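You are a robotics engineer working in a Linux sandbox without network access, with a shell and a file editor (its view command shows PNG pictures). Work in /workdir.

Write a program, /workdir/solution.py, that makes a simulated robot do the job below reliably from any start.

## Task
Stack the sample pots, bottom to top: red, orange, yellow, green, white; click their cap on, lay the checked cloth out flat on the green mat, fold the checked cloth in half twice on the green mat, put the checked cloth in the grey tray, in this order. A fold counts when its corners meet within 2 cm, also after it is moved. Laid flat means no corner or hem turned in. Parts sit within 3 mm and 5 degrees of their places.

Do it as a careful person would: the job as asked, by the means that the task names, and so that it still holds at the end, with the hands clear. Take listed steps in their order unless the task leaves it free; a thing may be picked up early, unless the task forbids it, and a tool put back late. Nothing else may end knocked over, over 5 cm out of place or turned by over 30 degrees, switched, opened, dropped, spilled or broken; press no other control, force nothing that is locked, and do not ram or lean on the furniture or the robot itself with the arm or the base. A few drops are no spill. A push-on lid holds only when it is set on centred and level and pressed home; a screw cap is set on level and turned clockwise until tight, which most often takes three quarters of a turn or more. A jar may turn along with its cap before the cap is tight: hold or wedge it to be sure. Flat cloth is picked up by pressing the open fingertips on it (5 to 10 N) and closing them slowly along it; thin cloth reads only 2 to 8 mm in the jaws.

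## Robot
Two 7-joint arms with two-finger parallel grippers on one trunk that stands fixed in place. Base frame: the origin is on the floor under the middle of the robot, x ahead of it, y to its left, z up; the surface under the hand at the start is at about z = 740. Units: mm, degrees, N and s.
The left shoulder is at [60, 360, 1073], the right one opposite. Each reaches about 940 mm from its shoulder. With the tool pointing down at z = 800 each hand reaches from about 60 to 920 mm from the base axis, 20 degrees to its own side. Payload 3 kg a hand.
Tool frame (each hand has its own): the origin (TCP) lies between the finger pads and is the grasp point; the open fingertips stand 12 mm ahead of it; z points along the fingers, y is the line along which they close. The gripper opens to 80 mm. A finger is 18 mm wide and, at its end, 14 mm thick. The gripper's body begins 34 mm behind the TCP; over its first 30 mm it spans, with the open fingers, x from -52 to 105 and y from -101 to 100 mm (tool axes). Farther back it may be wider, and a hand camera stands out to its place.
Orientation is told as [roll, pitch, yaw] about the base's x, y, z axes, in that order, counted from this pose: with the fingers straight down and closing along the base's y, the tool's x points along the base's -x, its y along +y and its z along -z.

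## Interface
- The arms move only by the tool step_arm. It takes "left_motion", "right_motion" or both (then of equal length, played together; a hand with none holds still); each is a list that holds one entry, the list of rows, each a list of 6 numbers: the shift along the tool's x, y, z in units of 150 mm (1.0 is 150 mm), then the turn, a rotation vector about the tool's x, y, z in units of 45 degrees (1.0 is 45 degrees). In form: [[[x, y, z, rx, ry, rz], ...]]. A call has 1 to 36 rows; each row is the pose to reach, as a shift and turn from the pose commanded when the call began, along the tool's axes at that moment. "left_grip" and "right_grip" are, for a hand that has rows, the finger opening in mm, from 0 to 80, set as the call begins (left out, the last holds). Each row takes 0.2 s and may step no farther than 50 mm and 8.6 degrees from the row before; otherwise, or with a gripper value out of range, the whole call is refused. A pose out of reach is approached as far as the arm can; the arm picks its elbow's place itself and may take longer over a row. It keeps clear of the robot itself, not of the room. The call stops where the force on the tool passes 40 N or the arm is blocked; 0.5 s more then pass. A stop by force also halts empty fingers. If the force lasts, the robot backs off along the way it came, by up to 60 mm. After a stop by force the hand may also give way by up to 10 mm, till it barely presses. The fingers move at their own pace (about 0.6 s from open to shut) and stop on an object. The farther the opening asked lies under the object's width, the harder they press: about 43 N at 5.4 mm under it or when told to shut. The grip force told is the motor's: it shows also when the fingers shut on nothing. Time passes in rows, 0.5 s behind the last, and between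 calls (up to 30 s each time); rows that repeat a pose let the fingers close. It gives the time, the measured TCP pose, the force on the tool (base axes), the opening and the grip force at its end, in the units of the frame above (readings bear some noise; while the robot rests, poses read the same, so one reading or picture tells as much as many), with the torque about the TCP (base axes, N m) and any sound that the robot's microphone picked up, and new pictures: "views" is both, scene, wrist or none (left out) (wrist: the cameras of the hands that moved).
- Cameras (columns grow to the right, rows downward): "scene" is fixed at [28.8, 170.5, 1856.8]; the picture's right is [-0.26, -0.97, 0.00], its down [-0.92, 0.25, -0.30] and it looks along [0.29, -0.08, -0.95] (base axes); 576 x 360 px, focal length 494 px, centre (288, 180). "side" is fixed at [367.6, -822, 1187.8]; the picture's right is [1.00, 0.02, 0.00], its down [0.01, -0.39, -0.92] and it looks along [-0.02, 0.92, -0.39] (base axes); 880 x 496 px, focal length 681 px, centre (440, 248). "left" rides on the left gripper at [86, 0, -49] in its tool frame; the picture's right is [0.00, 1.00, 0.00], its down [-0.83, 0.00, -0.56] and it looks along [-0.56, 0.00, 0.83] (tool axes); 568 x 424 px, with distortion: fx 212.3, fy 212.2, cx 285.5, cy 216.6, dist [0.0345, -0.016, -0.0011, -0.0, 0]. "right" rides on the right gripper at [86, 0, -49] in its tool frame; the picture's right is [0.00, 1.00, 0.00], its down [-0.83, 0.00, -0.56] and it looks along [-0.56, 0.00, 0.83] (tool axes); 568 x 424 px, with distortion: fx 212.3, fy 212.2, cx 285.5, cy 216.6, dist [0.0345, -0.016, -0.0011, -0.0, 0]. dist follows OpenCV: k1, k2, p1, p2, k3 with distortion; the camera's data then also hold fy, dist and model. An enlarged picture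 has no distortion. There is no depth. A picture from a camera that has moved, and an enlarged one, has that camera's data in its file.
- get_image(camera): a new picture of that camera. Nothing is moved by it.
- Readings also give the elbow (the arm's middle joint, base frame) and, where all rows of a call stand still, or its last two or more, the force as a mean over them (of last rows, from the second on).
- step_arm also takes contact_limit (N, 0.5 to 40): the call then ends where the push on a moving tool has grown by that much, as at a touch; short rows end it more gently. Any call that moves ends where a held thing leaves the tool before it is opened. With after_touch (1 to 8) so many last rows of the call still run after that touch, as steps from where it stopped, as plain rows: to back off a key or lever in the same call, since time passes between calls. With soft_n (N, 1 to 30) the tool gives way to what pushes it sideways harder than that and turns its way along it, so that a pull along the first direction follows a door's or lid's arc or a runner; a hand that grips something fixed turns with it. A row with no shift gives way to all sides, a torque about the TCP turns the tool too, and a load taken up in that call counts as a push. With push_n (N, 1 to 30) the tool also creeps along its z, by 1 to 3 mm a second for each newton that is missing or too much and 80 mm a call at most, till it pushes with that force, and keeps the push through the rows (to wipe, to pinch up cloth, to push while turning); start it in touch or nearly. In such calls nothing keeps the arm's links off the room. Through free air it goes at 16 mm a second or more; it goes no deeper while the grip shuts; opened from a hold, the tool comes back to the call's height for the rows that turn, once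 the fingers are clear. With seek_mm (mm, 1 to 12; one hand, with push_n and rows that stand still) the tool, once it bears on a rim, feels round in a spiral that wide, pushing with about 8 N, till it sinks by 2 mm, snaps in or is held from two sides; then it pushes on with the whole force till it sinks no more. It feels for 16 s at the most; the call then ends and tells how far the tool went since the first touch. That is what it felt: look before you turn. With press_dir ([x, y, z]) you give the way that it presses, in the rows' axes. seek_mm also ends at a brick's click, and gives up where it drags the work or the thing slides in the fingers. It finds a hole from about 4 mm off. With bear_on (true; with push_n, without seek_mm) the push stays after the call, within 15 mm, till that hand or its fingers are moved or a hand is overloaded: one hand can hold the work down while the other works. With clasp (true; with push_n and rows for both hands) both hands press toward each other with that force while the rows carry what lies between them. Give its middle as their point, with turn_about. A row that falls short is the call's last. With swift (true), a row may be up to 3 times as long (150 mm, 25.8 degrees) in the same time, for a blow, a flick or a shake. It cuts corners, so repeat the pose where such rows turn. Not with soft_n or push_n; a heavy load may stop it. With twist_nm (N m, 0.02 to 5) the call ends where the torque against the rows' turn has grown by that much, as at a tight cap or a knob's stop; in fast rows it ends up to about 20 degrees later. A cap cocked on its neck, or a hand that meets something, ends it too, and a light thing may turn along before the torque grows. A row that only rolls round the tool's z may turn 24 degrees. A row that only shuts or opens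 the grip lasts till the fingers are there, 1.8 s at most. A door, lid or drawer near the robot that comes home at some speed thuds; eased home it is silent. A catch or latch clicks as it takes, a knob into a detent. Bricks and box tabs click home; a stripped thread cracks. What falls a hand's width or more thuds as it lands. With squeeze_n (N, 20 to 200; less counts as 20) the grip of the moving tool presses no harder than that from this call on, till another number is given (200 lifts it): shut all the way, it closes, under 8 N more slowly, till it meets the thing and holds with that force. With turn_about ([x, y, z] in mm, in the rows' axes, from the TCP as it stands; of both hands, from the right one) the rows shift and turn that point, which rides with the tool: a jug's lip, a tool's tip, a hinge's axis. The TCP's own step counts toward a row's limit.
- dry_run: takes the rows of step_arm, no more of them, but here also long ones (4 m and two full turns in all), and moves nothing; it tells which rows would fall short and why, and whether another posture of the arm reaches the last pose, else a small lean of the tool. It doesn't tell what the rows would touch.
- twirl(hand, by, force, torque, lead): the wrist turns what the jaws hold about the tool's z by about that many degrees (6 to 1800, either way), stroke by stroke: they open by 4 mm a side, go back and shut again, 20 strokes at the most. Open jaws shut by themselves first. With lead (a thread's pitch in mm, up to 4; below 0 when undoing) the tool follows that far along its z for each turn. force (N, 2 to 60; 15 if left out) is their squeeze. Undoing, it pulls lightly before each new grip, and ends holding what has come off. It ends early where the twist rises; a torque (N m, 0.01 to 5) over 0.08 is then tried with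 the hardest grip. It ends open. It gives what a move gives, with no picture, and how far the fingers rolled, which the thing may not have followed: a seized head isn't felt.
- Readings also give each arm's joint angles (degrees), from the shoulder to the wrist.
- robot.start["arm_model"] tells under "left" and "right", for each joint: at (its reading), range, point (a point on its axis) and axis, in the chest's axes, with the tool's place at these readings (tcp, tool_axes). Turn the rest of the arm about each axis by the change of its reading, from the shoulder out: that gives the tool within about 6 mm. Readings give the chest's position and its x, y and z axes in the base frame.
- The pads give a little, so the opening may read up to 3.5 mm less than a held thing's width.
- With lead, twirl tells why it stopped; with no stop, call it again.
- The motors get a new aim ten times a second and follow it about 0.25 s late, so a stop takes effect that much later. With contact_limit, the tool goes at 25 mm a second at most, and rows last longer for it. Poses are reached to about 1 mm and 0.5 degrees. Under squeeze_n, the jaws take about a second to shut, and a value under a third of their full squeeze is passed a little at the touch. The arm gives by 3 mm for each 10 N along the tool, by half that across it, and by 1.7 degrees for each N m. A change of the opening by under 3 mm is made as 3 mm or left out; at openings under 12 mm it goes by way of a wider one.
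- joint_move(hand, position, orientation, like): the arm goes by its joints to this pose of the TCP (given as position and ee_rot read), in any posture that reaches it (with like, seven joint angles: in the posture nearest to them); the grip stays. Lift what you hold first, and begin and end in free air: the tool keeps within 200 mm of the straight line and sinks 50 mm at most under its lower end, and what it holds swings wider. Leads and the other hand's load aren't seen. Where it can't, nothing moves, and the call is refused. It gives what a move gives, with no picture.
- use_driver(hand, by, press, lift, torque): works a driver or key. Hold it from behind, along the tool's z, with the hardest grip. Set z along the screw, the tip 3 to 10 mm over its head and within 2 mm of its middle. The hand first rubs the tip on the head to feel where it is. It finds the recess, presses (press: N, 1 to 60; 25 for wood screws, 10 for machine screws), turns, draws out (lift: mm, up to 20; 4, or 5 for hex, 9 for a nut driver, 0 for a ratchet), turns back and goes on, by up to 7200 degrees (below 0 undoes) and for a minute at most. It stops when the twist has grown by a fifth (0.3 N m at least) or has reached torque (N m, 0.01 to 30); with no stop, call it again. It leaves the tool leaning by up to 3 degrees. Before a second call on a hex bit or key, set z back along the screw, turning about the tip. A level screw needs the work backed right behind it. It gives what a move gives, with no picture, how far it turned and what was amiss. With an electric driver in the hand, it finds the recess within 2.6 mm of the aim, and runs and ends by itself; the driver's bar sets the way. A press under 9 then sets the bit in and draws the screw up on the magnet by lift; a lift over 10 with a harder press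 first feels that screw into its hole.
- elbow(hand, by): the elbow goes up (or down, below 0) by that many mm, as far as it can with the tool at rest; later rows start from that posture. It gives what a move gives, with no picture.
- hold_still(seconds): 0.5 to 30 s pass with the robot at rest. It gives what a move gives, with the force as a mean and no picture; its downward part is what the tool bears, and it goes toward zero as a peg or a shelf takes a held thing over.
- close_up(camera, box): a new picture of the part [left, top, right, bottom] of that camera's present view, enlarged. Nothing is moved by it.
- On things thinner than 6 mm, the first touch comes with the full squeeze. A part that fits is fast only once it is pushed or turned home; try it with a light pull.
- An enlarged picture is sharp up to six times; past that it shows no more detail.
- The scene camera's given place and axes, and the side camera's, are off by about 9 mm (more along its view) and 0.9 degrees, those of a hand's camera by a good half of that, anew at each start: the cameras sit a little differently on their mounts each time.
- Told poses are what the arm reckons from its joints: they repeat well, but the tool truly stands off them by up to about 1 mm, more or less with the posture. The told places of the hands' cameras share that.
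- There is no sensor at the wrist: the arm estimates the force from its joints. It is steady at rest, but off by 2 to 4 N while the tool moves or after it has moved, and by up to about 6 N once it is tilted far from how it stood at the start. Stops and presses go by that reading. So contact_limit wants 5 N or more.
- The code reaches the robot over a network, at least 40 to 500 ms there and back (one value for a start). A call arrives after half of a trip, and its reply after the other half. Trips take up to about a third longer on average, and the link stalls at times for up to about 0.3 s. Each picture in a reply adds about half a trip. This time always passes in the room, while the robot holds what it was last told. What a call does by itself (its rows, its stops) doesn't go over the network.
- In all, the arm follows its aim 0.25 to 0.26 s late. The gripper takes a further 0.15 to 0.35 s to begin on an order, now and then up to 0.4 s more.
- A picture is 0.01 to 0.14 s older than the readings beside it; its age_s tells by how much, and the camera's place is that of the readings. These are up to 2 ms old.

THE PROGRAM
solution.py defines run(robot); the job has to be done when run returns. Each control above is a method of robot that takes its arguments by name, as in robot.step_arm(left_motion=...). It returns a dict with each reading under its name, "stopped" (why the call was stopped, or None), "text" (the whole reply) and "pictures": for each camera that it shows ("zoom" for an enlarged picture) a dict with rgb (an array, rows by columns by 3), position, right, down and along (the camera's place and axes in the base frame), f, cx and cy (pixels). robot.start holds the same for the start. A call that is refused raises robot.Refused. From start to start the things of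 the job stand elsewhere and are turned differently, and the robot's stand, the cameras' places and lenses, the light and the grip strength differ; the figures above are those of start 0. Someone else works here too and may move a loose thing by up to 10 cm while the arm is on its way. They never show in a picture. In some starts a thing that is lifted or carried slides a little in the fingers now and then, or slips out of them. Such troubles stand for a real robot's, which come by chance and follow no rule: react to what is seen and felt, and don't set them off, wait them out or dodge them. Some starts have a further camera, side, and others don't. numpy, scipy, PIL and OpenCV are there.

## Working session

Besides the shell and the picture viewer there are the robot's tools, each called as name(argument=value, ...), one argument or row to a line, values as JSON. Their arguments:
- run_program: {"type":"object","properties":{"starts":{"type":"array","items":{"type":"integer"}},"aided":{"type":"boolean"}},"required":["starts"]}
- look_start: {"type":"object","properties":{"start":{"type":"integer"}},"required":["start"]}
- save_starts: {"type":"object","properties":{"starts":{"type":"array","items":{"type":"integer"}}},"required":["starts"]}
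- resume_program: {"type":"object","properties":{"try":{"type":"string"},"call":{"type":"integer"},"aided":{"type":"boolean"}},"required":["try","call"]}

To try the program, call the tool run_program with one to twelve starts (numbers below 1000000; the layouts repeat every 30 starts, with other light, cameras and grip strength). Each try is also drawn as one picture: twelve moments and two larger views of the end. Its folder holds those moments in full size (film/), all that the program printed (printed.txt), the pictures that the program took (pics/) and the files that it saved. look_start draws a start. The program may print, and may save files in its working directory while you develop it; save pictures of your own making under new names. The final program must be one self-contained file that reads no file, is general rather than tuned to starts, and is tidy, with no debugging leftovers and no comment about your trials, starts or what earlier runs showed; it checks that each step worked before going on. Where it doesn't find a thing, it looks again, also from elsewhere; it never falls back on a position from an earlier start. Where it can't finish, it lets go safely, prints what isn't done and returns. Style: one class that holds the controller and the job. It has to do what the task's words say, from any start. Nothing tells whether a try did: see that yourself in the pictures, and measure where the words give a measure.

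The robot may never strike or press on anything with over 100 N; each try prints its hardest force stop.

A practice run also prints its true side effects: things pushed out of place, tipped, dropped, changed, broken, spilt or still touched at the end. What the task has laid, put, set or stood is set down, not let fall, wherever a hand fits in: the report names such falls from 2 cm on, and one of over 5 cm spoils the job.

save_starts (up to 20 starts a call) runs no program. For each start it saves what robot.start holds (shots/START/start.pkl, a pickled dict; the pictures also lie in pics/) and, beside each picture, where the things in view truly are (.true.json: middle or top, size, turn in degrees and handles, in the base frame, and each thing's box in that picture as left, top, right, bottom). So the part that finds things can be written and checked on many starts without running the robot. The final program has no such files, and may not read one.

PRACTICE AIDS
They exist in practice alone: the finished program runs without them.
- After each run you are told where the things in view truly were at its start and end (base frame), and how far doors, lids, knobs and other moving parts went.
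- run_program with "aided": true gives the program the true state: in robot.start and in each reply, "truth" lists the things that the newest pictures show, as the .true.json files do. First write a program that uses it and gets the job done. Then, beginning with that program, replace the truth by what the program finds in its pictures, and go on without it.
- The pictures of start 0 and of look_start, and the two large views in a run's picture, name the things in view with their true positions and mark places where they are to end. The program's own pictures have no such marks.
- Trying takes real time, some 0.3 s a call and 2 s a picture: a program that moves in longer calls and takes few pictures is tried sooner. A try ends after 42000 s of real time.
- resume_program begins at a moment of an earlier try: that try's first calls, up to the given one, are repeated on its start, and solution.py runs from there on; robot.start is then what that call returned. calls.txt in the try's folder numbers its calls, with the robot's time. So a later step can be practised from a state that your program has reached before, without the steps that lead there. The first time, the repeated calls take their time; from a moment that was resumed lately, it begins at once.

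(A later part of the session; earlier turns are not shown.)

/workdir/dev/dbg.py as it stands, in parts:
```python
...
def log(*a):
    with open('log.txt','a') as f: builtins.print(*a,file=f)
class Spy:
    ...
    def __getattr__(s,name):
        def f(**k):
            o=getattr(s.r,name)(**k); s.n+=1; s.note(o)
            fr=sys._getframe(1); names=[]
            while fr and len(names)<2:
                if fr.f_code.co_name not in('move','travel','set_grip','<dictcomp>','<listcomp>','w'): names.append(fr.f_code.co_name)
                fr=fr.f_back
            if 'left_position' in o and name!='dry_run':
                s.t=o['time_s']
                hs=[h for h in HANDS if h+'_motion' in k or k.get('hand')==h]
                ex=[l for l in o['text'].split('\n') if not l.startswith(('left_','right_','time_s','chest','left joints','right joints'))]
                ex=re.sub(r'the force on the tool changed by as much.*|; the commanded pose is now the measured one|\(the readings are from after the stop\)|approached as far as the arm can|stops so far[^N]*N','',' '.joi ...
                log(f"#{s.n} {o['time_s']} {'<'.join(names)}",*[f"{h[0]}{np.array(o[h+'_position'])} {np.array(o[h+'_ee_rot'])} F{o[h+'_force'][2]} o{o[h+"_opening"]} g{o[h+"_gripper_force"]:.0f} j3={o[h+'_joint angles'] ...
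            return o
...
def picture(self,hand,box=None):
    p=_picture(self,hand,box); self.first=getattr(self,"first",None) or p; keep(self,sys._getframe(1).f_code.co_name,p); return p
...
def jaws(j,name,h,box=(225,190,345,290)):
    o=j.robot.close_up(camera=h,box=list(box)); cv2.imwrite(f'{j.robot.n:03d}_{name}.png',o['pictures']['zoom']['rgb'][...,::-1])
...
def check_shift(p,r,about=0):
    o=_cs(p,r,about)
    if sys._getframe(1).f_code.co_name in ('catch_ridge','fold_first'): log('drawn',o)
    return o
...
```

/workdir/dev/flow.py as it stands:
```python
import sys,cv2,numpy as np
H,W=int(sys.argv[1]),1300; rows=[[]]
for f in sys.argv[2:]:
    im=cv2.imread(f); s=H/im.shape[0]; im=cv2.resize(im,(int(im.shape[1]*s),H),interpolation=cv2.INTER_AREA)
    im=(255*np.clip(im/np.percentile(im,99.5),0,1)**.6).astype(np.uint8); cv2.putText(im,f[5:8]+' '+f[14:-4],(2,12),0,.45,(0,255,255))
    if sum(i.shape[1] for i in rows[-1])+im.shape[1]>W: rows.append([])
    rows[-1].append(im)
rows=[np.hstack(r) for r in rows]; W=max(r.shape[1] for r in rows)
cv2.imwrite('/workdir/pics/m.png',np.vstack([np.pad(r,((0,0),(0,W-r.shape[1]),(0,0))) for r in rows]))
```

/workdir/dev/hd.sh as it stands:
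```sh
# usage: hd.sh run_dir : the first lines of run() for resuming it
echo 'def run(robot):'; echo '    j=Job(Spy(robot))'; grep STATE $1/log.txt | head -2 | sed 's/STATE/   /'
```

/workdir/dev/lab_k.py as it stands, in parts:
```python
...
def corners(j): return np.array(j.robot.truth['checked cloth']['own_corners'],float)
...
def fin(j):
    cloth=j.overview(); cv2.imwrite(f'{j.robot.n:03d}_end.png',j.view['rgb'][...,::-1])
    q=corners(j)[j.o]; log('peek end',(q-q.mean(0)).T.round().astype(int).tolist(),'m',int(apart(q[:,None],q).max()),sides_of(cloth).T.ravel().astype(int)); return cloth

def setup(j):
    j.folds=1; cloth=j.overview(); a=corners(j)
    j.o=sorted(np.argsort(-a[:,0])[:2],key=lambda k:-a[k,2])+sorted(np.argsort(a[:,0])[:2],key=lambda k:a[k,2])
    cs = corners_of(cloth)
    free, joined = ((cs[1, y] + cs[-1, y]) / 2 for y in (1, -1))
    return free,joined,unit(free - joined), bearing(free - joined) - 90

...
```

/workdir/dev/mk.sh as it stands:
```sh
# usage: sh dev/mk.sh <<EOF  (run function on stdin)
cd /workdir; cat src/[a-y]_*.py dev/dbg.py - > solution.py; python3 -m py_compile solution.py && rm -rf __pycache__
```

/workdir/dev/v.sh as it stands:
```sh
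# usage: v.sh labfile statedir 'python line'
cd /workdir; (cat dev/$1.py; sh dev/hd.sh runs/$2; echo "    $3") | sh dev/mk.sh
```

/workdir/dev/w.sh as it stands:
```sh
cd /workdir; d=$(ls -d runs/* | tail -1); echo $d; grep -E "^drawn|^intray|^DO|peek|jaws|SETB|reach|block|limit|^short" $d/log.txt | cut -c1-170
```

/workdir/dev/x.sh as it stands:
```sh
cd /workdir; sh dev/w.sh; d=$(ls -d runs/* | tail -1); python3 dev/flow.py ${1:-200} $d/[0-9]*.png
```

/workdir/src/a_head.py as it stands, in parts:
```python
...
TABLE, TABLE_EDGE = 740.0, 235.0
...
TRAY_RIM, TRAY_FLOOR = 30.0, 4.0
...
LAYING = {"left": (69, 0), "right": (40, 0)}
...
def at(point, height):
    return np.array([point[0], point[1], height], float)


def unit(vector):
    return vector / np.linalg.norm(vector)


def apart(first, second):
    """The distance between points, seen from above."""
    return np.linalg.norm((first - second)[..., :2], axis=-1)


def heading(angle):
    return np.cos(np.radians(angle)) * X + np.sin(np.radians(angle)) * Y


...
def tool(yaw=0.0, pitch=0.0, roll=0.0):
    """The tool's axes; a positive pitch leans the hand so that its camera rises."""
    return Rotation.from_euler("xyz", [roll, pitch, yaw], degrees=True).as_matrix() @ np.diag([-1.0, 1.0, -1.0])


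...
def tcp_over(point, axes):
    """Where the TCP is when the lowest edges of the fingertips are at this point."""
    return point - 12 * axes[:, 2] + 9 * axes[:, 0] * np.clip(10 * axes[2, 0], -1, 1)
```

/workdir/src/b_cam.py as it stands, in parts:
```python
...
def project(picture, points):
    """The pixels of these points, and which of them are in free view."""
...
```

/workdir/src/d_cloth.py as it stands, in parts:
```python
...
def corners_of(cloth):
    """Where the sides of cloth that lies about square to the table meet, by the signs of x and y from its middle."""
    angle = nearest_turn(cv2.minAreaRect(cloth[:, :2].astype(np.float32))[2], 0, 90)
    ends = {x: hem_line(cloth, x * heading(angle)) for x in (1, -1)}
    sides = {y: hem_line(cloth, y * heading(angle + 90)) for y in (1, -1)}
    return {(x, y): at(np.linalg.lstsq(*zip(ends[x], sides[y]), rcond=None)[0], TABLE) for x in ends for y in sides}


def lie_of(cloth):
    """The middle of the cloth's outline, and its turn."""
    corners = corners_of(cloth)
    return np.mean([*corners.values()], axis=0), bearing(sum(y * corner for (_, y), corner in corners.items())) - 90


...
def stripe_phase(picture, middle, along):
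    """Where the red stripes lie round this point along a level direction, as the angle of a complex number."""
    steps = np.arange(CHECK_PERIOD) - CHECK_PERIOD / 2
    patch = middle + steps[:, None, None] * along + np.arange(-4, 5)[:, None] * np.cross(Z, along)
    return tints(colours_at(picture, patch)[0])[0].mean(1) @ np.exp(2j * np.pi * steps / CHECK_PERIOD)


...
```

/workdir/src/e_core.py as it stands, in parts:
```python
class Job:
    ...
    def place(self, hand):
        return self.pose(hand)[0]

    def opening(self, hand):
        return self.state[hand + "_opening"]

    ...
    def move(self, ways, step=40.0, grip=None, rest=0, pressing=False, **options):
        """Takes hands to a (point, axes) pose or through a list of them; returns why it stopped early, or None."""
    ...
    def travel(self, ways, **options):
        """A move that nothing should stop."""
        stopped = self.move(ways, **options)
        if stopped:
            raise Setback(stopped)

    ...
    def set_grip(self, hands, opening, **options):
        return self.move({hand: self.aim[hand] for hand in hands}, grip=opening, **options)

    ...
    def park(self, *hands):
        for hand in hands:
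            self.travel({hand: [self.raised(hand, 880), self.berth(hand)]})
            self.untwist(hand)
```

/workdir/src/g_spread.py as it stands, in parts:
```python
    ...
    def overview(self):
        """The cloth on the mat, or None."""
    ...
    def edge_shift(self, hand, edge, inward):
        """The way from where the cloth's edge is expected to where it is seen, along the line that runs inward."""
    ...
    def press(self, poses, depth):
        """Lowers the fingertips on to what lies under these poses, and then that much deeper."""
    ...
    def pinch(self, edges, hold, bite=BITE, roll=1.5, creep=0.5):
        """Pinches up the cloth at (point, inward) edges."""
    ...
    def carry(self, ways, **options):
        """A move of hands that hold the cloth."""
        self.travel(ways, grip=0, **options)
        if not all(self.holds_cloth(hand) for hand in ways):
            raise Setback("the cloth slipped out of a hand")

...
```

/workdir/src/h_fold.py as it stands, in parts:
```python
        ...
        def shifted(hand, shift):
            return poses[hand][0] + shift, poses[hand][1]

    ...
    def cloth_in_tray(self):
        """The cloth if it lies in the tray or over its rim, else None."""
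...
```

```bash
cd /workdir; sh dev/x.sh 230 | grep -v -E "low|top"
```

```text
runs/135_start158
peek o x [ 166  167 -169 -163] y [ 9 11 13 10] z [ -4 -16 -12  -6] 32.5 40.1
peek open x [ 170  169 -170 -165] y [ 7  9 11  8] z [ -9 -21 -18 -11] 59.8 40.1
peek o x [ 158  160 -160 -155] y [16 17 20 16] z [ -4 -15 -12  -5] 29.6 40.1
peek open x [ 159  161 -159 -154] y [15 17 20 16] z [-10 -21 -18 -11] 59.7 40.1
peek o x [ 145  146 -145 -140] y [25 27 31 27] z [ -5 -16 -13  -6] 24.1 40.1
peek open x [ 150  151 -148 -143] y [23 25 30 26] z [-10 -21 -18 -11] 60.4 40.1
```

View /workdir/pics/m.png

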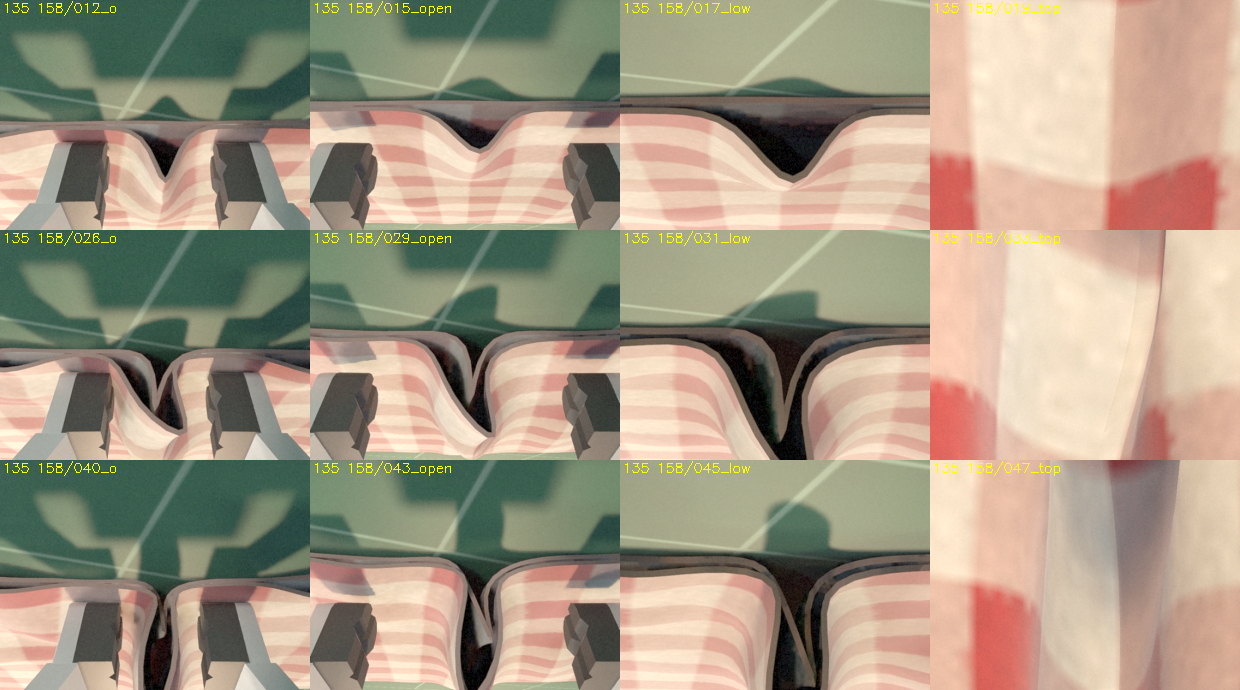

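```bash
cd /workdir; python3 - <<'E'
s=open('dev/lab_k.py').read()
s=s[:s.index("def two")]
s+='''
def multi(j,trials,li=12,lp=-12,pics=True):
    free,joined,across,angle=setup(j); along=np.cross(across,Z)
    ref=stripe_phase(j.view,free-16*across+5*Z,along); A=tool(angle-90,lp)
    for k,strokes,H in trials:
        spot=free+k*19.56*along
        L=lambda i,h:{'left':(tcp_over(spot-i*across+h*Z,A),A)}
        j.travel(L(li,60),grip=strokes[0][0],squeeze_n=200)
        spot=spot+j.edge_shift('left',spot,-across)
        sh=check_shift(stripe_phase(j.picture('left'),spot-16*across+5*Z,along),ref); spot=spot+sh*along
        c0=corners(j)[j.o]
        def R(name):
            jaws(j,name,'left',(205,230,365,350)); log('peek',name,k,((c0-corners(j)[j.o])@along*[1,1,-1,-1]).round().astype(int),j.opening('left'),j.state['left_gripper_force'])
        P=j.press(L(li,0),3)
        for n,(W,E) in enumerate(strokes):
            if n: j.move(L(li,9)); j.set_grip(['left'],W); j.move(P,step=3,pressing=True)
            for l in np.linspace(W,E,5)[1:]: j.move(P,left_grip=l,pressing=True)
        j.move(L(li,H),step=4); R(f'H{H}')
        for o in (16,0): j.set_grip(['left'],o,rest=2)
        j.move(L(li,H+12),step=4); R('shut')
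        j.move(L(li,12),step=6); j.set_grip(['left'],24); j.move(P,step=3,pressing=True)
        for l in (40,55,70): j.move(P,left_grip=l,pressing=True)
        j.move(L(li,60))
'''
open('dev/lab_k.py','w').write(s)
E
sh dev/v.sh lab_k 081_start158 'S=((50,32),(56,34)); multi(j,[(0,S,11),(4,S,11),(-4,S,11),(2,S,8),(-2,S,14)])'
```

```text
(no output)
```

resume_program(
  try="081_start158",
  call=160,
  aided=true,
)

```text
start 158: the program ran to its end; ended at 542 s after 153 calls; force stops 13, the hardest at 130 N; side effects: none; picture: runs/136_start158/film.png
truly, at the start (base frame, mm): red sample pot middle [397.0, 17.0, 760.0], turned -23.0 degrees; orange sample pot middle [322.0, -185.0, 760.0], turned -80.0 degrees; yellow sample pot middle [404.0, -174.0, 760.0], turned 61.0 degrees; green sample pot middle [391.0, -77.0, 760.0], turned -114.0 degrees; white sample pot middle [302.0, 39.0, 760.0], turned -103.0 degrees; black pot cap middle [299.0, -55.0, 748.0], turned -153.0 degrees; checked cloth middle [486.0, 278.0, 764.0], its own corners [[459.0, 250.0, 741.0], [525.0, 181.0, 741.0], [432.0, 258.0, 772.0], [423.0, 429.0, 741.0]], 17% lying open; green mat top [498.0, 345.0, 740.0], turned -90.0 degrees; grey tray top [573.0, -95.0, 744.0], turned -90.0 degrees; grey tray middle [573.0, -95.0, 755.0], turned -90.0 degrees
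truly, at the end (base frame, mm): red sample pot middle [398.0, 15.0, 760.0], turned -24.0 degrees; orange sample pot middle [322.0, -185.0, 760.0], turned -80.0 degrees; yellow sample pot middle [404.0, -174.0, 760.0], turned 61.0 degrees; green sample pot middle [391.0, -77.0, 760.0], turned -114.0 degrees; white sample pot middle [302.0, 33.0, 760.0], turned -100.0 degrees; black pot cap middle [299.0, -55.0, 748.0], turned -153.0 degrees; checked cloth middle [476.0, 271.0, 743.0], its own corners [[279.0, 285.0, 741.0], [572.0, 429.0, 741.0], [574.0, 426.0, 751.0], [303.0, 303.0, 751.0]], 49% lying open; green mat top [498.0, 345.0, 740.0], turned -90.0 degrees; grey tray top [573.0, -95.0, 744.0], turned -90.0 degrees; grey tray middle [573.0, -95.0, 755.0], turned -90.0 degrees
```

```bash
cd /workdir; sh dev/x.sh 155
```

```text
runs/136_start158
peek H11 0 [17 19 22 21] 33.7 0.1
peek shut 0 [37 39 23 34] 3.7 37.2
peek H11 4 [12 12 13 10] 33.7 0.1
peek shut 4 [35 32 12 10] 3.6 16.2
#69 416.1 press<multi l[400.9 317.5 757.1] [  0.  -11.9 -69.3] F1.4 o50.3 g0 j3=40  stopped in row 3 (left hand): the force on the tool passed its limit at 60 N 
#70 417.3 multi<run l[401.2 318.6 756.8] [  0.  -11.7 -69.4] F1.4 o42.3 g0 j3=39  stopped in row 1 (left hand): the force on the tool passed its limit at 63 N 
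#71 418.4 multi<run l[401.2 318.4 756.5] [  0.  -11.5 -69.3] F4.3 o39.4 g0 j3=38  stopped in row 1 (left hand): the force on the tool passed its limit at 70 N 
#72 419.6 multi<run l[401.2 318.9 756.6] [  0.  -11.5 -69.2] F2.8 o34.7 g0 j3=38  stopped in row 1 (left hand): the force on the tool passed its limit at 71 N 
#73 421.2 multi<run l[401.6 317.6 756.6] [  0.  -11.8 -69.7] F1.9 o32.3 g0 j3=39  stopped in row 1 (left hand): the force on the tool passed its limit at 64 N 
#77 425.9 multi<run l[401.6 318.8 758.4] [ -0.4 -11.8 -69.3] F1.8 o46.2 g0 j3=37  stopped in row 1 (left hand): the force on the tool passed its limit at 130 N 
#78 427.5 multi<run l[400.5 316.4 756.4] [  0.  -11.3 -69.6] F4.2 o41.8 g0 j3=38  stopped in row 1 (left hand): the force on the tool passed its limit at 74 N 
#79 428.8 multi<run l[400.9 318.2 757.3] [  0.1 -11.3 -69.7] F1.5 o37.9 g0 j3=38  stopped in row 1 (left hand): the force on the tool passed its limit at 67 N 
#80 430.1 multi<run l[401.6 319.  757.1] [  0.1 -11.4 -69.6] F2.0 o32.0 g0 j3=38  stopped in row 1 (left hand): the force on the tool passed its limit at 88 N 
peek H11 -4 [-1  0 -3 -4] 33.8 0.0
peek shut -4 [-1  0 -3 -4] 0.0 28.6
#89 441.2 multi<run l[402.5 318.5 757.4] [ -0.1 -12.2 -69.6] F2.2 o24.0 g0 j3=40  stopped in row 4 (left hand): the force on the tool passed its limit at 70 N 
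#90 442.5 multi<run l[402.4 318.9 756.7] [  0.  -11.8 -69.6] F2.6 o24.0 g0 j3=38  stopped in row 1 (left hand): the force on the tool passed its limit at 80 N 
#91 444.4 multi<run l[400.3 318.5 756.6] [  0.2 -11.6 -69.8] F1.8 o54.9 g0 j3=39  stopped in row 1 (left hand): the force on the tool passed its limit at 84 N 
#92 445.8 multi<run l[401.7 317.7 756.6] [  0.  -11.8 -69.1] F4.7 o69.9 g0 j3=39  stopped in row 1 (left hand): the force on the tool passed its limit at 57 N 
peek H8 2 [16 18 21 20] 33.8 0.1
peek shut 2 [39 34 21 20] 3.7 37.5
peek H14 -2 [18 17 19 20] 33.8 0.0
peek shut -2 [18 17 24 45] 3.6 36.9
```

View /workdir/pics/m.png

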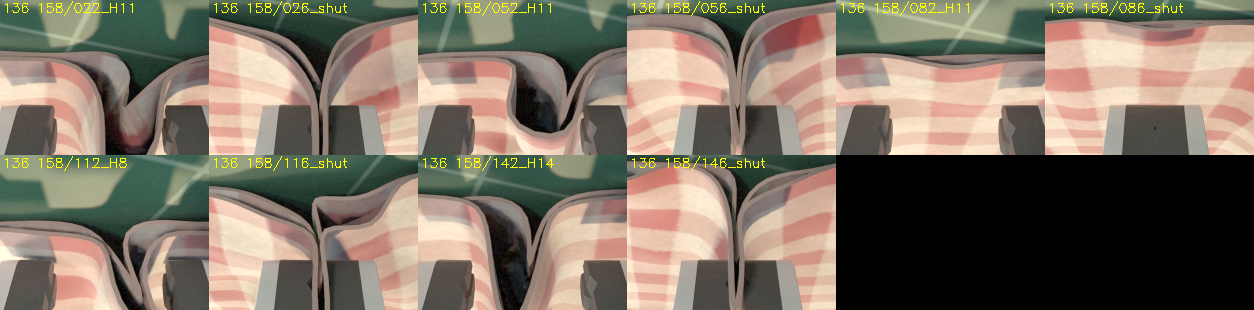

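```bash
cd /workdir; grep -n "take_crease\|def gather" -A0 src_081/*.py src_096/*.py | cut -c1-170; python3 dev/f1.py runs/07[5-9]_* runs/08[01]_* 2>&1 | cut -c1-150 | head -30; ls runs | sed 's/_.*//' | uniq -c | awk '$1>3{printf "%s:%s ",$2,$1}'; grep -h -A22 "DO fold_first" runs/121_start217/log.txt | grep '^#' | tail -12 | sed -E 's/\[[^]]*\] \[[^]]*\]//g' | cut -c1-120
```

```text
src_081/g_spread.py:55:    def gather(self, poses, width, creep=0.0):
--
src_081/g_spread.py:307:        self.take_crease({"left": (tcp_over(corner + 70 * sides.sum(0), tool()), tool())}, 50)
--
src_081/h_fold.py:3:    def take_crease(self, poses, width):
--
src_081/h_fold.py:39:        self.take_crease(poses, 40)
--
src_081/h_fold.py:49:        self.take_crease(poses, 70)
--
src_096/g_spread.py:55:    def gather(self, poses, width, creep=0.0, lift_at=0.0):
--
src_096/g_spread.py:311:        self.take_crease({"left": (tcp_over(corner + 70 * sides.sum(0), tool()), tool())}, 50)
--
src_096/h_fold.py:3:    def take_crease(self, poses, width):
--
src_096/h_fold.py:41:        self.take_crease(poses, 55)
--
src_096/h_fold.py:52:        self.take_crease(poses, 70)
order: far-left near-left (top half), far-right near-right (bottom half); end = top minus bottom (along, across) far; near
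081 139 shear 27 z [ 1 11  1 16] L [207 186 196 201] 3.7 4.1 [15 17 15 15] end [12  5] [-10  14]
081 150 shear 14 z [12  7  1  7] L [202 197 201 200] 2.7 2.7 [18 16 20 12] end [2 4] [-6  4]
081 151 shear 8 z [ 1  3 10 12] L [209 203 196 205] 2.3 2.3 [18 18 16 16] end [9 2] [3 2]
081 152 shear -8 z [ 1 10  1 10] L [201 201 209 200] 2.6 2.6 [18 13 18 20] end [ 3 -4] [ 1 -8]
081 152 shear -1 z [ 5 10  4  8] L [202 200 207 195] 2.3 2.3 [19 18 18 13] end [-2 -3] [-2  9]
081 153 shear -10 z [10  7  2  1] L [201 203 207 203] 2.3 2.6 [18 15 19 17] end [-4 -8] [4 1]
081 154 shear 20 z [ 1 17  1  2] L [209 187 203 205] 2.2 2.2 [18  9 21 17] end [4 3] [-8 13]
081 155 shear -15 z [ 1  7 12 12] L [204 200 209 187] 2.3 2.5 [19  1 17 18] end [ 3 11] [38 18]
081 156 shear -26 z [ 3  1  4 17] L [200 206 207 191] 2.4 2.4 [20 17 16 20] end [ 2 -6] [ 31 -27]
081 157 shear -8 z [10  1  1  1] L [198 193 210 202] 2.4 2.5 [18 11 20 15] end [ -8 -10] [-6  0]
081 158 shear 6 z [3 9 9 5] L [201 202 204 200] 2.4 2.4 [17 18 18 15] end [-3 -1] [-3  5]
081 158 shear 13 z [ 1 11  8 12] L [209 197 195 198] 2.6 2.4 [18 15 19 18] end [14 -2] [-1  7]
081 159 shear 16 z [ 2  9 11  5] L [205 197 199 202] 2.2 2.2 [18 16 18 14] end [14 13] [-5  6]
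081 160 shear -18 z [ 1  5  1 15] L [202 204 208 192] 2.5 2.5 [19 12 19 14] end [ 2 -5] [ 16 -14]
081 160 shear -19 z [15  8  2  9] L [202 202 207 191] 2.5 2.5 [19  7 18 13] end [ -3 -12] [ 18 -12]
005:4 011:6 024:6 026:6 028:4 029:6 030:5 031:6 032:8 038:12 052:12 053:12 060:12 061:12 062:12 064:12 081:12 096:12 113:12 121:12 #344 641.1 gather<take_crease l F5.4 o36.6 g0 j3=-3 r F8.4 o36.0 g0 j3=25 
#345 642.8 gather<take_crease l F6.3 o31.0 g0 j3=-3 r F8.7 o31.0 g0 j3=25 
#346 644.6 gather<take_crease l F7.4 o27.0 g0 j3=-3 r F8.3 o27.0 g0 j3=24 
#347 650.3 gather<take_crease l F5.3 o22.3 g0 j3=-3 r F6.8 o22.6 g0 j3=24 
#348 652.1 gather<take_crease l F6.3 o18.0 g0 j3=-3 r F8.4 o17.7 g0 j3=24 
#349 653.4 gather<take_crease l F6.4 o13.3 g0 j3=-3 r F7.0 o13.0 g0 j3=25 
#350 655.3 gather<take_crease l F4.4 o2.5 g39 j3=-3 r F8.4 o2.5 g39 j3=24 
#351 656.2 take_crease<fold_first l F-1.1 o2.5 g39 j3=-3 r F0.3 o2.2 g39 j3=24 
#352 658.2 regrip<take_crease l F-0.8 o6.5 g0 j3=-3 
#353 660.0 regrip<take_crease l F-0.7 o2.2 g37 j3=-3 
#354 661.4 regrip<take_crease r F0.3 o5.3 g0 j3=24 
#355 663.3 regrip<take_crease r F0.4 o2.5 g39 j3=24 
```

```bash
cd /workdir; grep -n -B2 -A32 "DO put_in_tray" runs/121_start218/log.txt | head -44 | sed -E 's/ j3=[-0-9]*//' | cut -c1-190; cat dev/put.py | head -30
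```

```text
322-cloth 0.276 [210 216 189 184] 1.0 [5, 2, 2] [[313, 284, 743], [312, 278, 744], [319, 281, 749], [321, 284, 741]] 0.26 top759 d[6, 8, 8, 9, 9, 11]
323-shortfall 14.0
324:DO put_in_tray
325-#322 545.9 park<put_in_tray l[ 494.1  592.9 1050.5] [-0.2 -0.2  0.2] F-2.4 o76.0 g0 
326-#323 548.3 survey<locate_tray r[ 655.6  -96.4 1038.8] [ 0.  28.1  0.3] F-0.7 o79.6 g0 
327-STATE j.tray=(np.array([571.3, -95.7, 770.0]),-1,TRAY)
328-#325 552.1 hover<straddle r[475.2  94.5 849.6] [ 2.4 -0.2 42.1] F0.9 o67.5 g0 
329-edge right 4.5
330-#327 553.5 press<gather r[472.6  97.6 765.5] [ 2.5  0.1 41.9] F1.0 o67.5 g0 
331-#328 555.9 press<gather r[472.5  97.5 754.8] [ 2.6  0.1 41.9] F3.2 o67.5 g0 stopped in row 9 (right hand): 
332-#329 557.1 press<gather r[473.   98.4 754.5] [ 2.2  0.1 41.7] F8.6 o67.5 g0 
333-#330 558.4 gather<pinch r[472.9 100.3 754.3] [ 2.3  0.  41.6] F6.8 o63.6 g0 
334-#331 559.8 gather<pinch r[471.2 102.3 754.2] [ 2.4 -0.1 41.6] F6.5 o58.1 g0 
335-#332 561.2 gather<pinch r[469.3 105.2 754.4] [ 2.6 -0.1 41.6] F6.7 o54.2 g0 
336-#333 562.5 gather<pinch r[467.4 107.5 754.3] [ 2.8 -0.2 41.5] F6.8 o48.8 g0 
337-#334 564.3 gather<pinch r[464.1 110.6 754.5] [ 2.6 -0.3 41.5] F6.4 o39.8 g0 
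338-#335 565.6 gather<pinch r[462.5 112.2 754.4] [ 2.5 -0.3 41.4] F6.9 o36.7 g0 
339-#336 566.9 gather<pinch r[460.7 114.1 754.8] [ 2.3 -0.1 41.4] F7.5 o32.0 g1 
340-#337 568.1 gather<pinch r[458.9 116.7 754.8] [ 2.5 -0.3 41.4] F6.8 o26.9 g0 
341-#338 569.4 gather<pinch r[457.  119.1 754.9] [ 2.3 -0.1 41.4] F9.0 o22.2 g0 
342-#339 570.7 gather<pinch r[455.1 120.8 754.9] [ 2.4 -0.4 41.4] F7.9 o17.2 g0 
343-#340 572.0 gather<pinch r[453.3 123.4 755.1] [ 2.5 -0.3 41.4] F8.8 o12.1 g2 
344-#341 573.3 gather<pinch r[451.  126.4 755.4] [ 2.3 -0.3 41.3] F10.0 o4.3 g10 
345-#342 574.7 pinch<put_in_tray r[450.  126.7 755.3] [ 2.3 -0.1 41.7] F8.9 o3.9 g21 
346-#343 578.3 carry<put_in_tray r[466.2  12.3 835.6] [ 0.   0.4 41.1] F0.1 o3.9 g21 
347-#344 581.2 overview<put_in_tray l[ 557.1  344.4 1131.3] [-0.4 23.8  0.3] F-4.1 o76.0 g0 
348-cloth 0.265 [196 234 233 181] 0.859 [34, 23, 15] [[376, 170, 743], [373, 164, 744], [381, 165, 749], [384, 169, 741]] 0.2 top845 d[6, 8, 9, 9, 9, 12]
349-trail 181.7 [466.3  12.6 835.6]
350-#347 588.8 carry<put_in_tray r[ 615.8 -149.1  764.9] [-0.3  0.  41.1] F1.4 o3.9 g21 
351-#348 590.0 put_in_tray<tend_cloth r[ 615.8 -149.2  764.8] [-0.3  0.  41.1] F1.0 o16.0 g0 
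352-#349 596.7 put_in_tray<tend_cloth r[ 629.8 -163.6  884.5] [-0.3  0.  41.1] F-0.8 o16.0 g0 
353-#350 598.7 let_go<put_down l[ 557.1  343.2 1131.5] [-0.4 23.8  0.3] F-3.8 o40.2 g0 r[ 629.7 -163.6  884.5] [-0.3  0.  41.1] F-0.3 o39.8 g0 j3=41 
354-#351 599.4 let_go<put_down l[ 557.1  343.2 1131.6] [-0.4 23.8  0.3] F-3.7 o40.2 g0 r[ 629.7 -163.6  884.5] [-0.3  0.  41.1] F-0.4 o39.8 g0 j3=41 
355-#352 601.6 park<check_tray l[ 496.5  592.  1050.9] [ 0.2 -0.2 -0.3] F-2.4 o40.2 g0 
356-#353 604.2 survey<cloth_in_tray r[ 630.3 -114.5 1040.7] [-0.2 28.1 -0.1] F-0.9 o80.0 g0 
def rel(j,name,h='left'):
    o=j.robot.get_image(camera=h); t=j.robot.truth['checked cloth']; c=np.array(t['own_corners'])
    if not hasattr(j,'order'): j.order=np.argsort(c[:,2])
    c=c[j.order]; D=max(np.linalg.norm(a-b) for a in c for b in c)
    log('REL',name,c[0].astype(int),(c[1:]-c[0]).round().astype(int).tolist(),'max',int(D),'top',t['top_z'],'o',j.opening('right'))
    cv2.imwrite(f'{j.robot.n:03d}_{name}.png',o['pictures'][h]['rgb'][20:270,110:460,::-1])
def watch(j):
    j.travel({'left':(at(j.tray[0],1010)+[-60,330,0],tool(60,25))})
def put(j,bite=71,roll=2.5,creep=.8,depth=4.5,iron=()):
    cloth=j.overview(); watch(j); rel(j,'start')
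    corners = corners_of(cloth)
    edge, opposite = ((corners[1, y] + corners[-1, y]) / 2 for y in (-1, 1)); inward = unit(opposite - edge)
    j.gather(j.straddle({"right": (edge, inward)}, UPRIGHT, bite, roll), bite + GAP, depth, creep); rel(j,'gathered')
    middle, angle, _ = j.tray; back = heading(angle + 90); end = at(middle - 58 * back, TABLE + TRAY_FLOOR + 20)
    j.carry({"right": [j.shifted("right", 15 * inward + 50 * Z), j.shifted("right", 80 * Z)]}, step=15); rel(j,'lifted')
    for along, height in ((190,72),(140,72),(90, 72), (40, 50), (0, 0)):
        j.carry({"right": (end + along * back + height * Z, tool(angle))}, step=6 if along<190 else 15); rel(j,f'at{along}')
    j.set_grip(["right"], 22); j.move({"right": j.raised("right", 880)}, step=15); rel(j,'free')
    for h in iron:
        ax=tool(90); a=tcp_over(at(middle-85*back,744+h),ax); b=a+130*back
        j.hover({'right':(a,ax)},grip=60); j.move({'right':[(a,ax),(b,ax),(b+60*Z,ax)]},step=8); rel(j,f'iron{h}')
def sweep(j):
    ax=tool(20); j.move({'right':[(at((445,-45),860),ax),(at((445,-45),768),ax),(at((345,-95),768),ax),(at((345,-95),860),ax)]},grip=10,step=25); j.park('right')
def apex(j,path,bite=60,roll=2.5,creep=.6,depth=4.5,stop=(52,-80),head=138):
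    middle, angle, _ = j.tray
    sweep(j); j.drag(j.overview(),at(middle+[-165,272,0],TABLE))
    cloth=j.overview(); j.travel({'left':(at(j.tray[0],930)+[60,420,0],tool(-100,-25))}); rel(j,'start')
    corners = corners_of(cloth); tip=corners[1,-1]; inward=unit(corners[-1,1]-tip)
    j.gather(j.straddle({"right": (tip, inward)}, LAYING, bite, roll), bite + GAP, depth, creep); rel(j,'gathered'); jaws(j,'j','right',(200,245,370,355))
    back=heading(angle+head); end=at(middle+at(stop,0),TABLE+TRAY_FLOOR+20); ax=tool(angle+head-93)
```

```bash
cd /workdir; cat > dev/lab_t.py <<'E'
peek=lambda *a:0
def corners(j): return np.array(j.robot.truth['checked cloth']['own_corners'],float)
def rel(j,name,p=None):
    pic=j.picture('left'); p=j.place('right')*[1,1,0]+[-60,70,750] if p is None else p
    (u,v),_=project(pic,p); r=170*pic['f']/((p-pic['position'])@np.array(pic['along']))
    jaws(j,name,'left',[int(max(0,u-r)),int(max(0,v-r*.75)),int(min(568,u+r)),int(min(424,v+r*.75))])
    q=corners(j)[j.o]; log('peek',name,(q[1:]-q[0]).T.round().astype(int).tolist(),'m',int(apart(q[:,None],q).max()),j.opening('right'))
def start(j):
    j.folds=2; cloth=j.overview(); j.o=np.argsort(corners(j)[:,2])
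    j.travel({'left':(at(j.tray[0],1040)+[-60,330,0],tool(-70,35))}); return cloth
def put0(j,bite=60,roll=2.5,creep=.6):
    cloth=start(j); cs=corners_of(cloth); rel(j,'start',lie_of(cloth)[0])
    inward = unit(cs[-1, 1] - cs[1, -1])
    j.pinch({"right": (cs[1, -1], inward)}, LAYING, bite, roll=roll, creep=creep); rel(j,'pinch')
    middle, angle, _ = j.tray
    end = at(middle - 70 * heading(angle + 131), TABLE + TRAY_FLOOR + 20)
    over=lambda *st:[(end + b * heading(angle + 134) + h * Z, tool(angle + 42)) for b, h in st]
    j.carry({"right": [j.shifted("right", 15 * inward + 50 * Z), j.shifted("right", 80 * Z)]}, step=15); rel(j,'lift')
    for st in ((220,72),(160,72),(100,72),(45,50),(0,0)): j.carry({"right": over(st)}, step=8); rel(j,f'at{st[0]}')
    j.set_grip(["right"], 16)
    j.move({"right": over((0, 10), (-26, 12), (-26, 0), (-26, 0), (-20, 120))}, step=6, grip=16); rel(j,'free')
E
sh dev/v.sh lab_t 121_start218 'put0(j)'
```

```text
(no output)
```

resume_program(
  try="121_start218",
  call=319,
  aided=true,
)

```text
start 218: the program ran to its end; ended at 596 s after 48 calls; force stops 0; side effects: none; picture: runs/137_start218/film.png
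truly, at the start (base frame, mm): red sample pot middle [397.0, 17.0, 760.0], turned -23.0 degrees; orange sample pot middle [322.0, -185.0, 760.0], turned -80.0 degrees; yellow sample pot middle [404.0, -174.0, 760.0], turned 61.0 degrees; green sample pot middle [391.0, -77.0, 760.0], turned -114.0 degrees; white sample pot middle [302.0, 39.0, 760.0], turned -103.0 degrees; black pot cap middle [299.0, -55.0, 748.0], turned -153.0 degrees; checked cloth middle [486.0, 278.0, 764.0], its own corners [[459.0, 250.0, 741.0], [525.0, 181.0, 741.0], [432.0, 258.0, 772.0], [423.0, 429.0, 741.0]], 17% lying open; green mat top [498.0, 345.0, 740.0], turned -90.0 degrees; grey tray top [573.0, -95.0, 744.0], turned -90.0 degrees; grey tray middle [573.0, -95.0, 755.0], turned -90.0 degrees
truly, at the end (base frame, mm): red sample pot middle [752.0, -167.0, 760.0], turned -73.0 degrees; orange sample pot middle [752.0, -168.0, 794.0], turned -130.0 degrees; yellow sample pot middle [752.0, -168.0, 828.0], turned 11.0 degrees; green sample pot middle [752.0, -168.0, 862.0], turned -164.0 degrees; white sample pot middle [752.0, -168.0, 896.0], turned -151.0 degrees; black pot cap middle [752.0, -168.0, 919.0], turned 141.0 degrees; checked cloth middle [578.0, -111.0, 748.0], its own corners [[478.0, -23.0, 750.0], [478.0, -31.0, 750.0], [487.0, -31.0, 755.0], [483.0, -17.0, 745.0]], 26% lying open; green mat top [498.0, 345.0, 740.0], turned -90.0 degrees; grey tray top [573.0, -95.0, 744.0], turned -90.0 degrees; grey tray middle [573.0, -95.0, 755.0], turned -90.0 degrees
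```

```bash
cd /workdir; sh dev/x.sh 230
```

```text
runs/137_start218
peek start [[-8, -9, -2], [0, -6, -3], [2, 3, 8]] m 10 39.8
peek pinch [[-9, -9, -2], [0, -7, -3], [2, 3, 9]] m 11 3.9
#27 573.5 carry<put0 r[440.  136.1 796.5] [ 2.6  0.  41.9] F0.1 o3.9 g21 j3=36 right hand out of reach, : row 4 (row 4: the arm would meet the other arm; short by 5.0 mm 
peek lift [[-8, -9, -1], [0, -6, -3], [2, 3, 9]] m 10 3.9
peek at220 [[-9, -10, -2], [1, -6, -3], [2, 3, 9]] m 11 3.9
peek at160 [[-9, -9, -1], [-1, -8, -2], [2, 3, 8]] m 12 3.9
peek at100 [[-7, -7, 0], [-3, -10, -7], [1, 1, 9]] m 12 3.9
peek at45 [[4, 2, 11], [-4, -13, -14], [12, 13, 12]] m 17 3.9
peek at0 [[-1, -4, 3], [-5, -13, -15], [7, 9, 7]] m 15 3.9
peek free [[-5, -5, 4], [-6, -14, -14], [5, 5, 10]] m 14 16.0
```

View /workdir/pics/m.png

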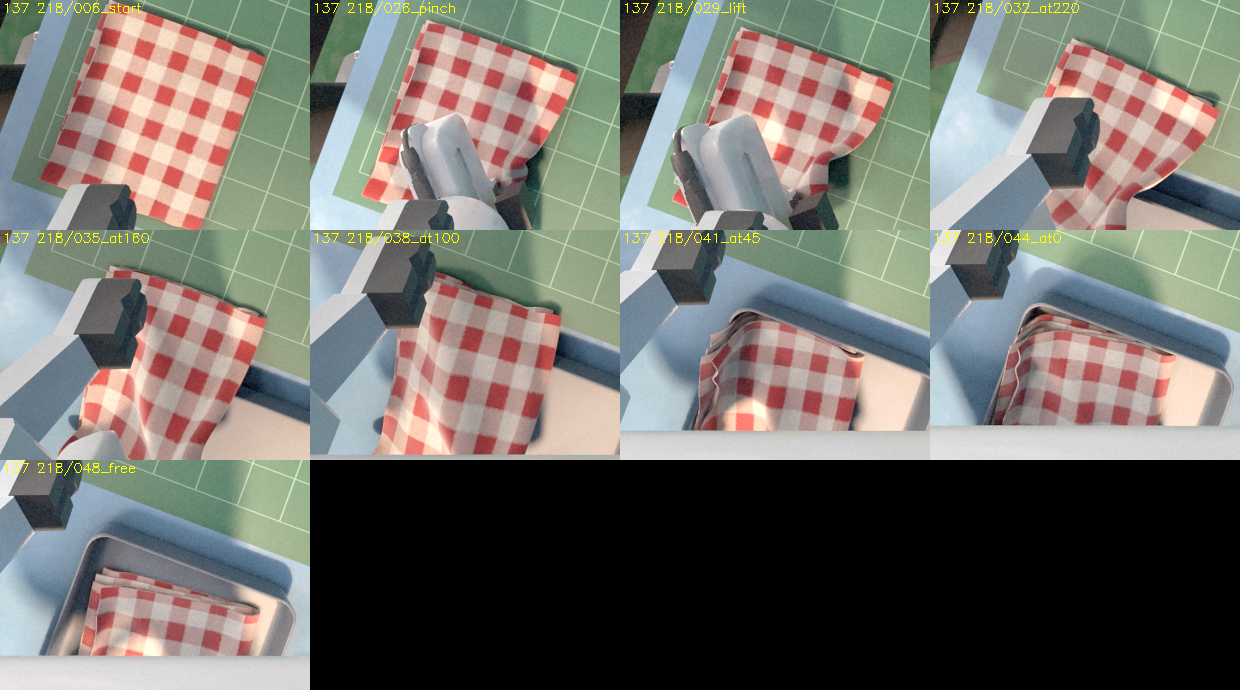

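```bash
cd /workdir; cat >> dev/lab_t.py <<'E'
def put1(j,path=((220,72),(100,72),(45,50),(0,0)),step=8,bite=60):
    j.folds=2; cloth=j.overview(); j.o=np.argsort(corners(j)[:,2]); cs=corners_of(cloth); j.park('left')
    inward = unit(cs[-1, 1] - cs[1, -1])
    j.pinch({"right": (cs[1, -1], inward)}, LAYING, bite, roll=2.5, creep=.6)
    middle, angle, _ = j.tray
    end = at(middle - 70 * heading(angle + 131), TABLE + TRAY_FLOOR + 20)
    over=lambda *st:[(end + b * heading(angle + 134) + h * Z, tool(angle + 42)) for b, h in st]
    j.carry({"right": [j.shifted("right", 15 * inward + 50 * Z), j.shifted("right", 80 * Z)]+over(path[0])}, step=15)
    j.carry({"right": over(*path[1:])}, step=step)
    j.set_grip(["right"], 16)
    j.move({"right": over((0, 10), (-26, 12), (-26, 0), (-26, 0), (-20, 120))}, step=6, grip=16)
    j.travel({'left':(at(j.tray[0],1000)+[-60,310,0],tool(-80,30))}); rel(j,'free',j.tray[0])
def strokes(j):
    A=tool(0); m=at(j.tray[0],744); T=lambda p,h:(tcp_over(at(p,744+h),A),A)
    for h in (9,6.5,4.5):
        c=corners(j)[j.o][3]
        j.move({'right':[T(c+[45,-120,0],70),T(c+[45,-120,0],20)]},grip=0)
        j.move({'right':[T(c+[45,-120,0],h),T(c+[18,-16,0],h),T(c+[18,-16,0],30)]},step=6); j.move({'right':[T(c+[18,-16,0],80),T(m+[60,-90,0],120)]}); rel(j,f's{h}',j.tray[0])
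    for d in (6,14):
        c=corners(j)[j.o][3]
        j.move({'right':[T(c+[16,40,0],70),T(c+[16,40,0],20)]},grip=0)
        j.move({'right':[T(c+[16,40,0],.8),T(c+[16,20-d,0],.8),T(c+[16,40,0],.8),T(c+[16,40,0],30)]},step=4); j.move({'right':[T(c+[18,40,0],80),T(m+[60,-90,0],120)]}); rel(j,f'j{d}',j.tray[0])
E
sh dev/v.sh lab_t 121_start218 'put1(j); strokes(j)'
```

```text
(no output)
```

resume_program(
  try="121_start218",
  call=319,
  aided=true,
)

```text
start 218: the program ran to its end; ended at 642 s after 54 calls; force stops 0; side effects: checked cloth is still touched; picture: runs/138_start218/film.png
truly, at the start (base frame, mm): red sample pot middle [397.0, 17.0, 760.0], turned -23.0 degrees; orange sample pot middle [322.0, -185.0, 760.0], turned -80.0 degrees; yellow sample pot middle [404.0, -174.0, 760.0], turned 61.0 degrees; green sample pot middle [391.0, -77.0, 760.0], turned -114.0 degrees; white sample pot middle [302.0, 39.0, 760.0], turned -103.0 degrees; black pot cap middle [299.0, -55.0, 748.0], turned -153.0 degrees; checked cloth middle [486.0, 278.0, 764.0], its own corners [[459.0, 250.0, 741.0], [525.0, 181.0, 741.0], [432.0, 258.0, 772.0], [423.0, 429.0, 741.0]], 17% lying open; green mat top [498.0, 345.0, 740.0], turned -90.0 degrees; grey tray top [573.0, -95.0, 744.0], turned -90.0 degrees; grey tray middle [573.0, -95.0, 755.0], turned -90.0 degrees
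truly, at the end (base frame, mm): red sample pot middle [752.0, -167.0, 760.0], turned -73.0 degrees; orange sample pot middle [752.0, -168.0, 794.0], turned -130.0 degrees; yellow sample pot middle [752.0, -168.0, 828.0], turned 11.0 degrees; green sample pot middle [752.0, -168.0, 862.0], turned -164.0 degrees; white sample pot middle [752.0, -168.0, 896.0], turned -151.0 degrees; black pot cap middle [752.0, -168.0, 919.0], turned 141.0 degrees; checked cloth middle [614.0, -154.0, 780.0], its own corners [[546.0, -79.0, 750.0], [543.0, -91.0, 748.0], [554.0, -94.0, 752.0], [555.0, -77.0, 745.0]], 15% lying open; green mat top [498.0, 345.0, 740.0], turned -90.0 degrees; grey tray top [573.0, -95.0, 744.0], turned -90.0 degrees; grey tray middle [573.0, -95.0, 755.0], turned -90.0 degrees
```

```bash
cd /workdir; sh dev/x.sh 230
```

```text
runs/138_start218
peek free [[-6, -6, 3], [-6, -14, -15], [4, 5, 9]] m 15 16.0
peek s9 [[-10, -13, -4], [-1, -11, -14], [7, 4, 8]] m 17 3.5
peek s6.5 [[-11, -13, -4], [-2, -12, -16], [7, 4, 9]] m 17 3.1
peek s4.5 [[-10, -13, -3], [-2, -12, -15], [7, 4, 9]] m 17 3.1
peek j6 [[-9, -12, -1], [-2, -14, -17], [5, 3, 7]] m 18 3.1
peek j14 [[-9, -12, -1], [-2, -14, -17], [5, 3, 7]] m 18 3.1
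```

View /workdir/pics/m.png

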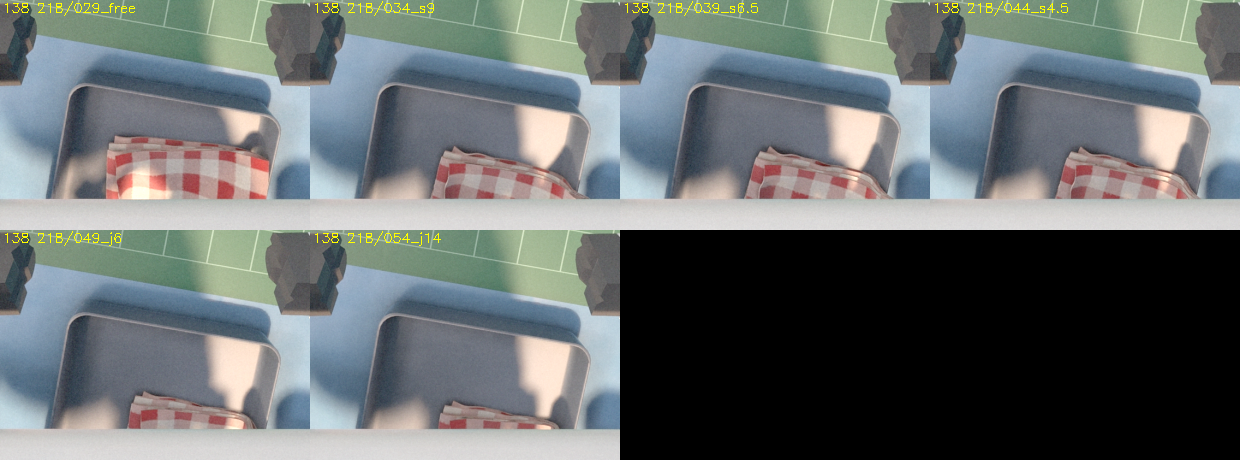

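```bash
cd /workdir; cat >> dev/lab_t.py <<'E'
def look(j,name):
    q=corners(j)[j.o]; log('peek',name,(q[1:]-q[0]).T.round().astype(int).tolist(),'m',int(apart(q[:,None],q).max()),j.opening('right'),(q.mean(0)-j.tray[0]).round())
def put2(j,path,bite=60,out=((0,10),(-18,12),(-18,120)),O=34):
    j.folds=2; cloth=j.overview(); j.o=np.argsort(corners(j)[:,2]); cs=corners_of(cloth); j.park('left')
    inward = unit(cs[-1, 1] - cs[1, -1])
    j.pinch({"right": (cs[1, -1], inward)}, LAYING, bite, roll=2.5, creep=.6)
    middle, angle, _ = j.tray
    end = at(middle - 70 * heading(angle + 131), TABLE + TRAY_FLOOR + 20)
    over=lambda *st:[(end + b * heading(angle + 134) + h * Z, tool(angle + 42)) for b, h in st]
    j.carry({"right": [j.shifted("right", 15 * inward + 50 * Z), j.shifted("right", 80 * Z)]+over(*path[:2])}, step=15)
    j.travel({'left':(at(j.tray[0],1000)+[0,300,0],tool(-90,45))}); rel(j,'a',j.tray[0]+[0,30,20])
    for st in path[2:]: j.carry({"right": over(st)}, step=10); rel(j,f'at{st[0]}',j.tray[0]+20*Z)
    j.set_grip(["right"], O)
    j.move({"right": over(*out)}, step=10, grip=O)
    j.park('left'); j.cloth_in_tray(); cv2.imwrite(f'{j.robot.n:03d}_end.png',j.view['rgb'][...,::-1]); look(j,'end')
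E
sh dev/v.sh lab_t 121_start218 'put2(j,((220,80),(110,125),(40,125),(10,70),(-4,0)))'
```

```text
(no output)
```

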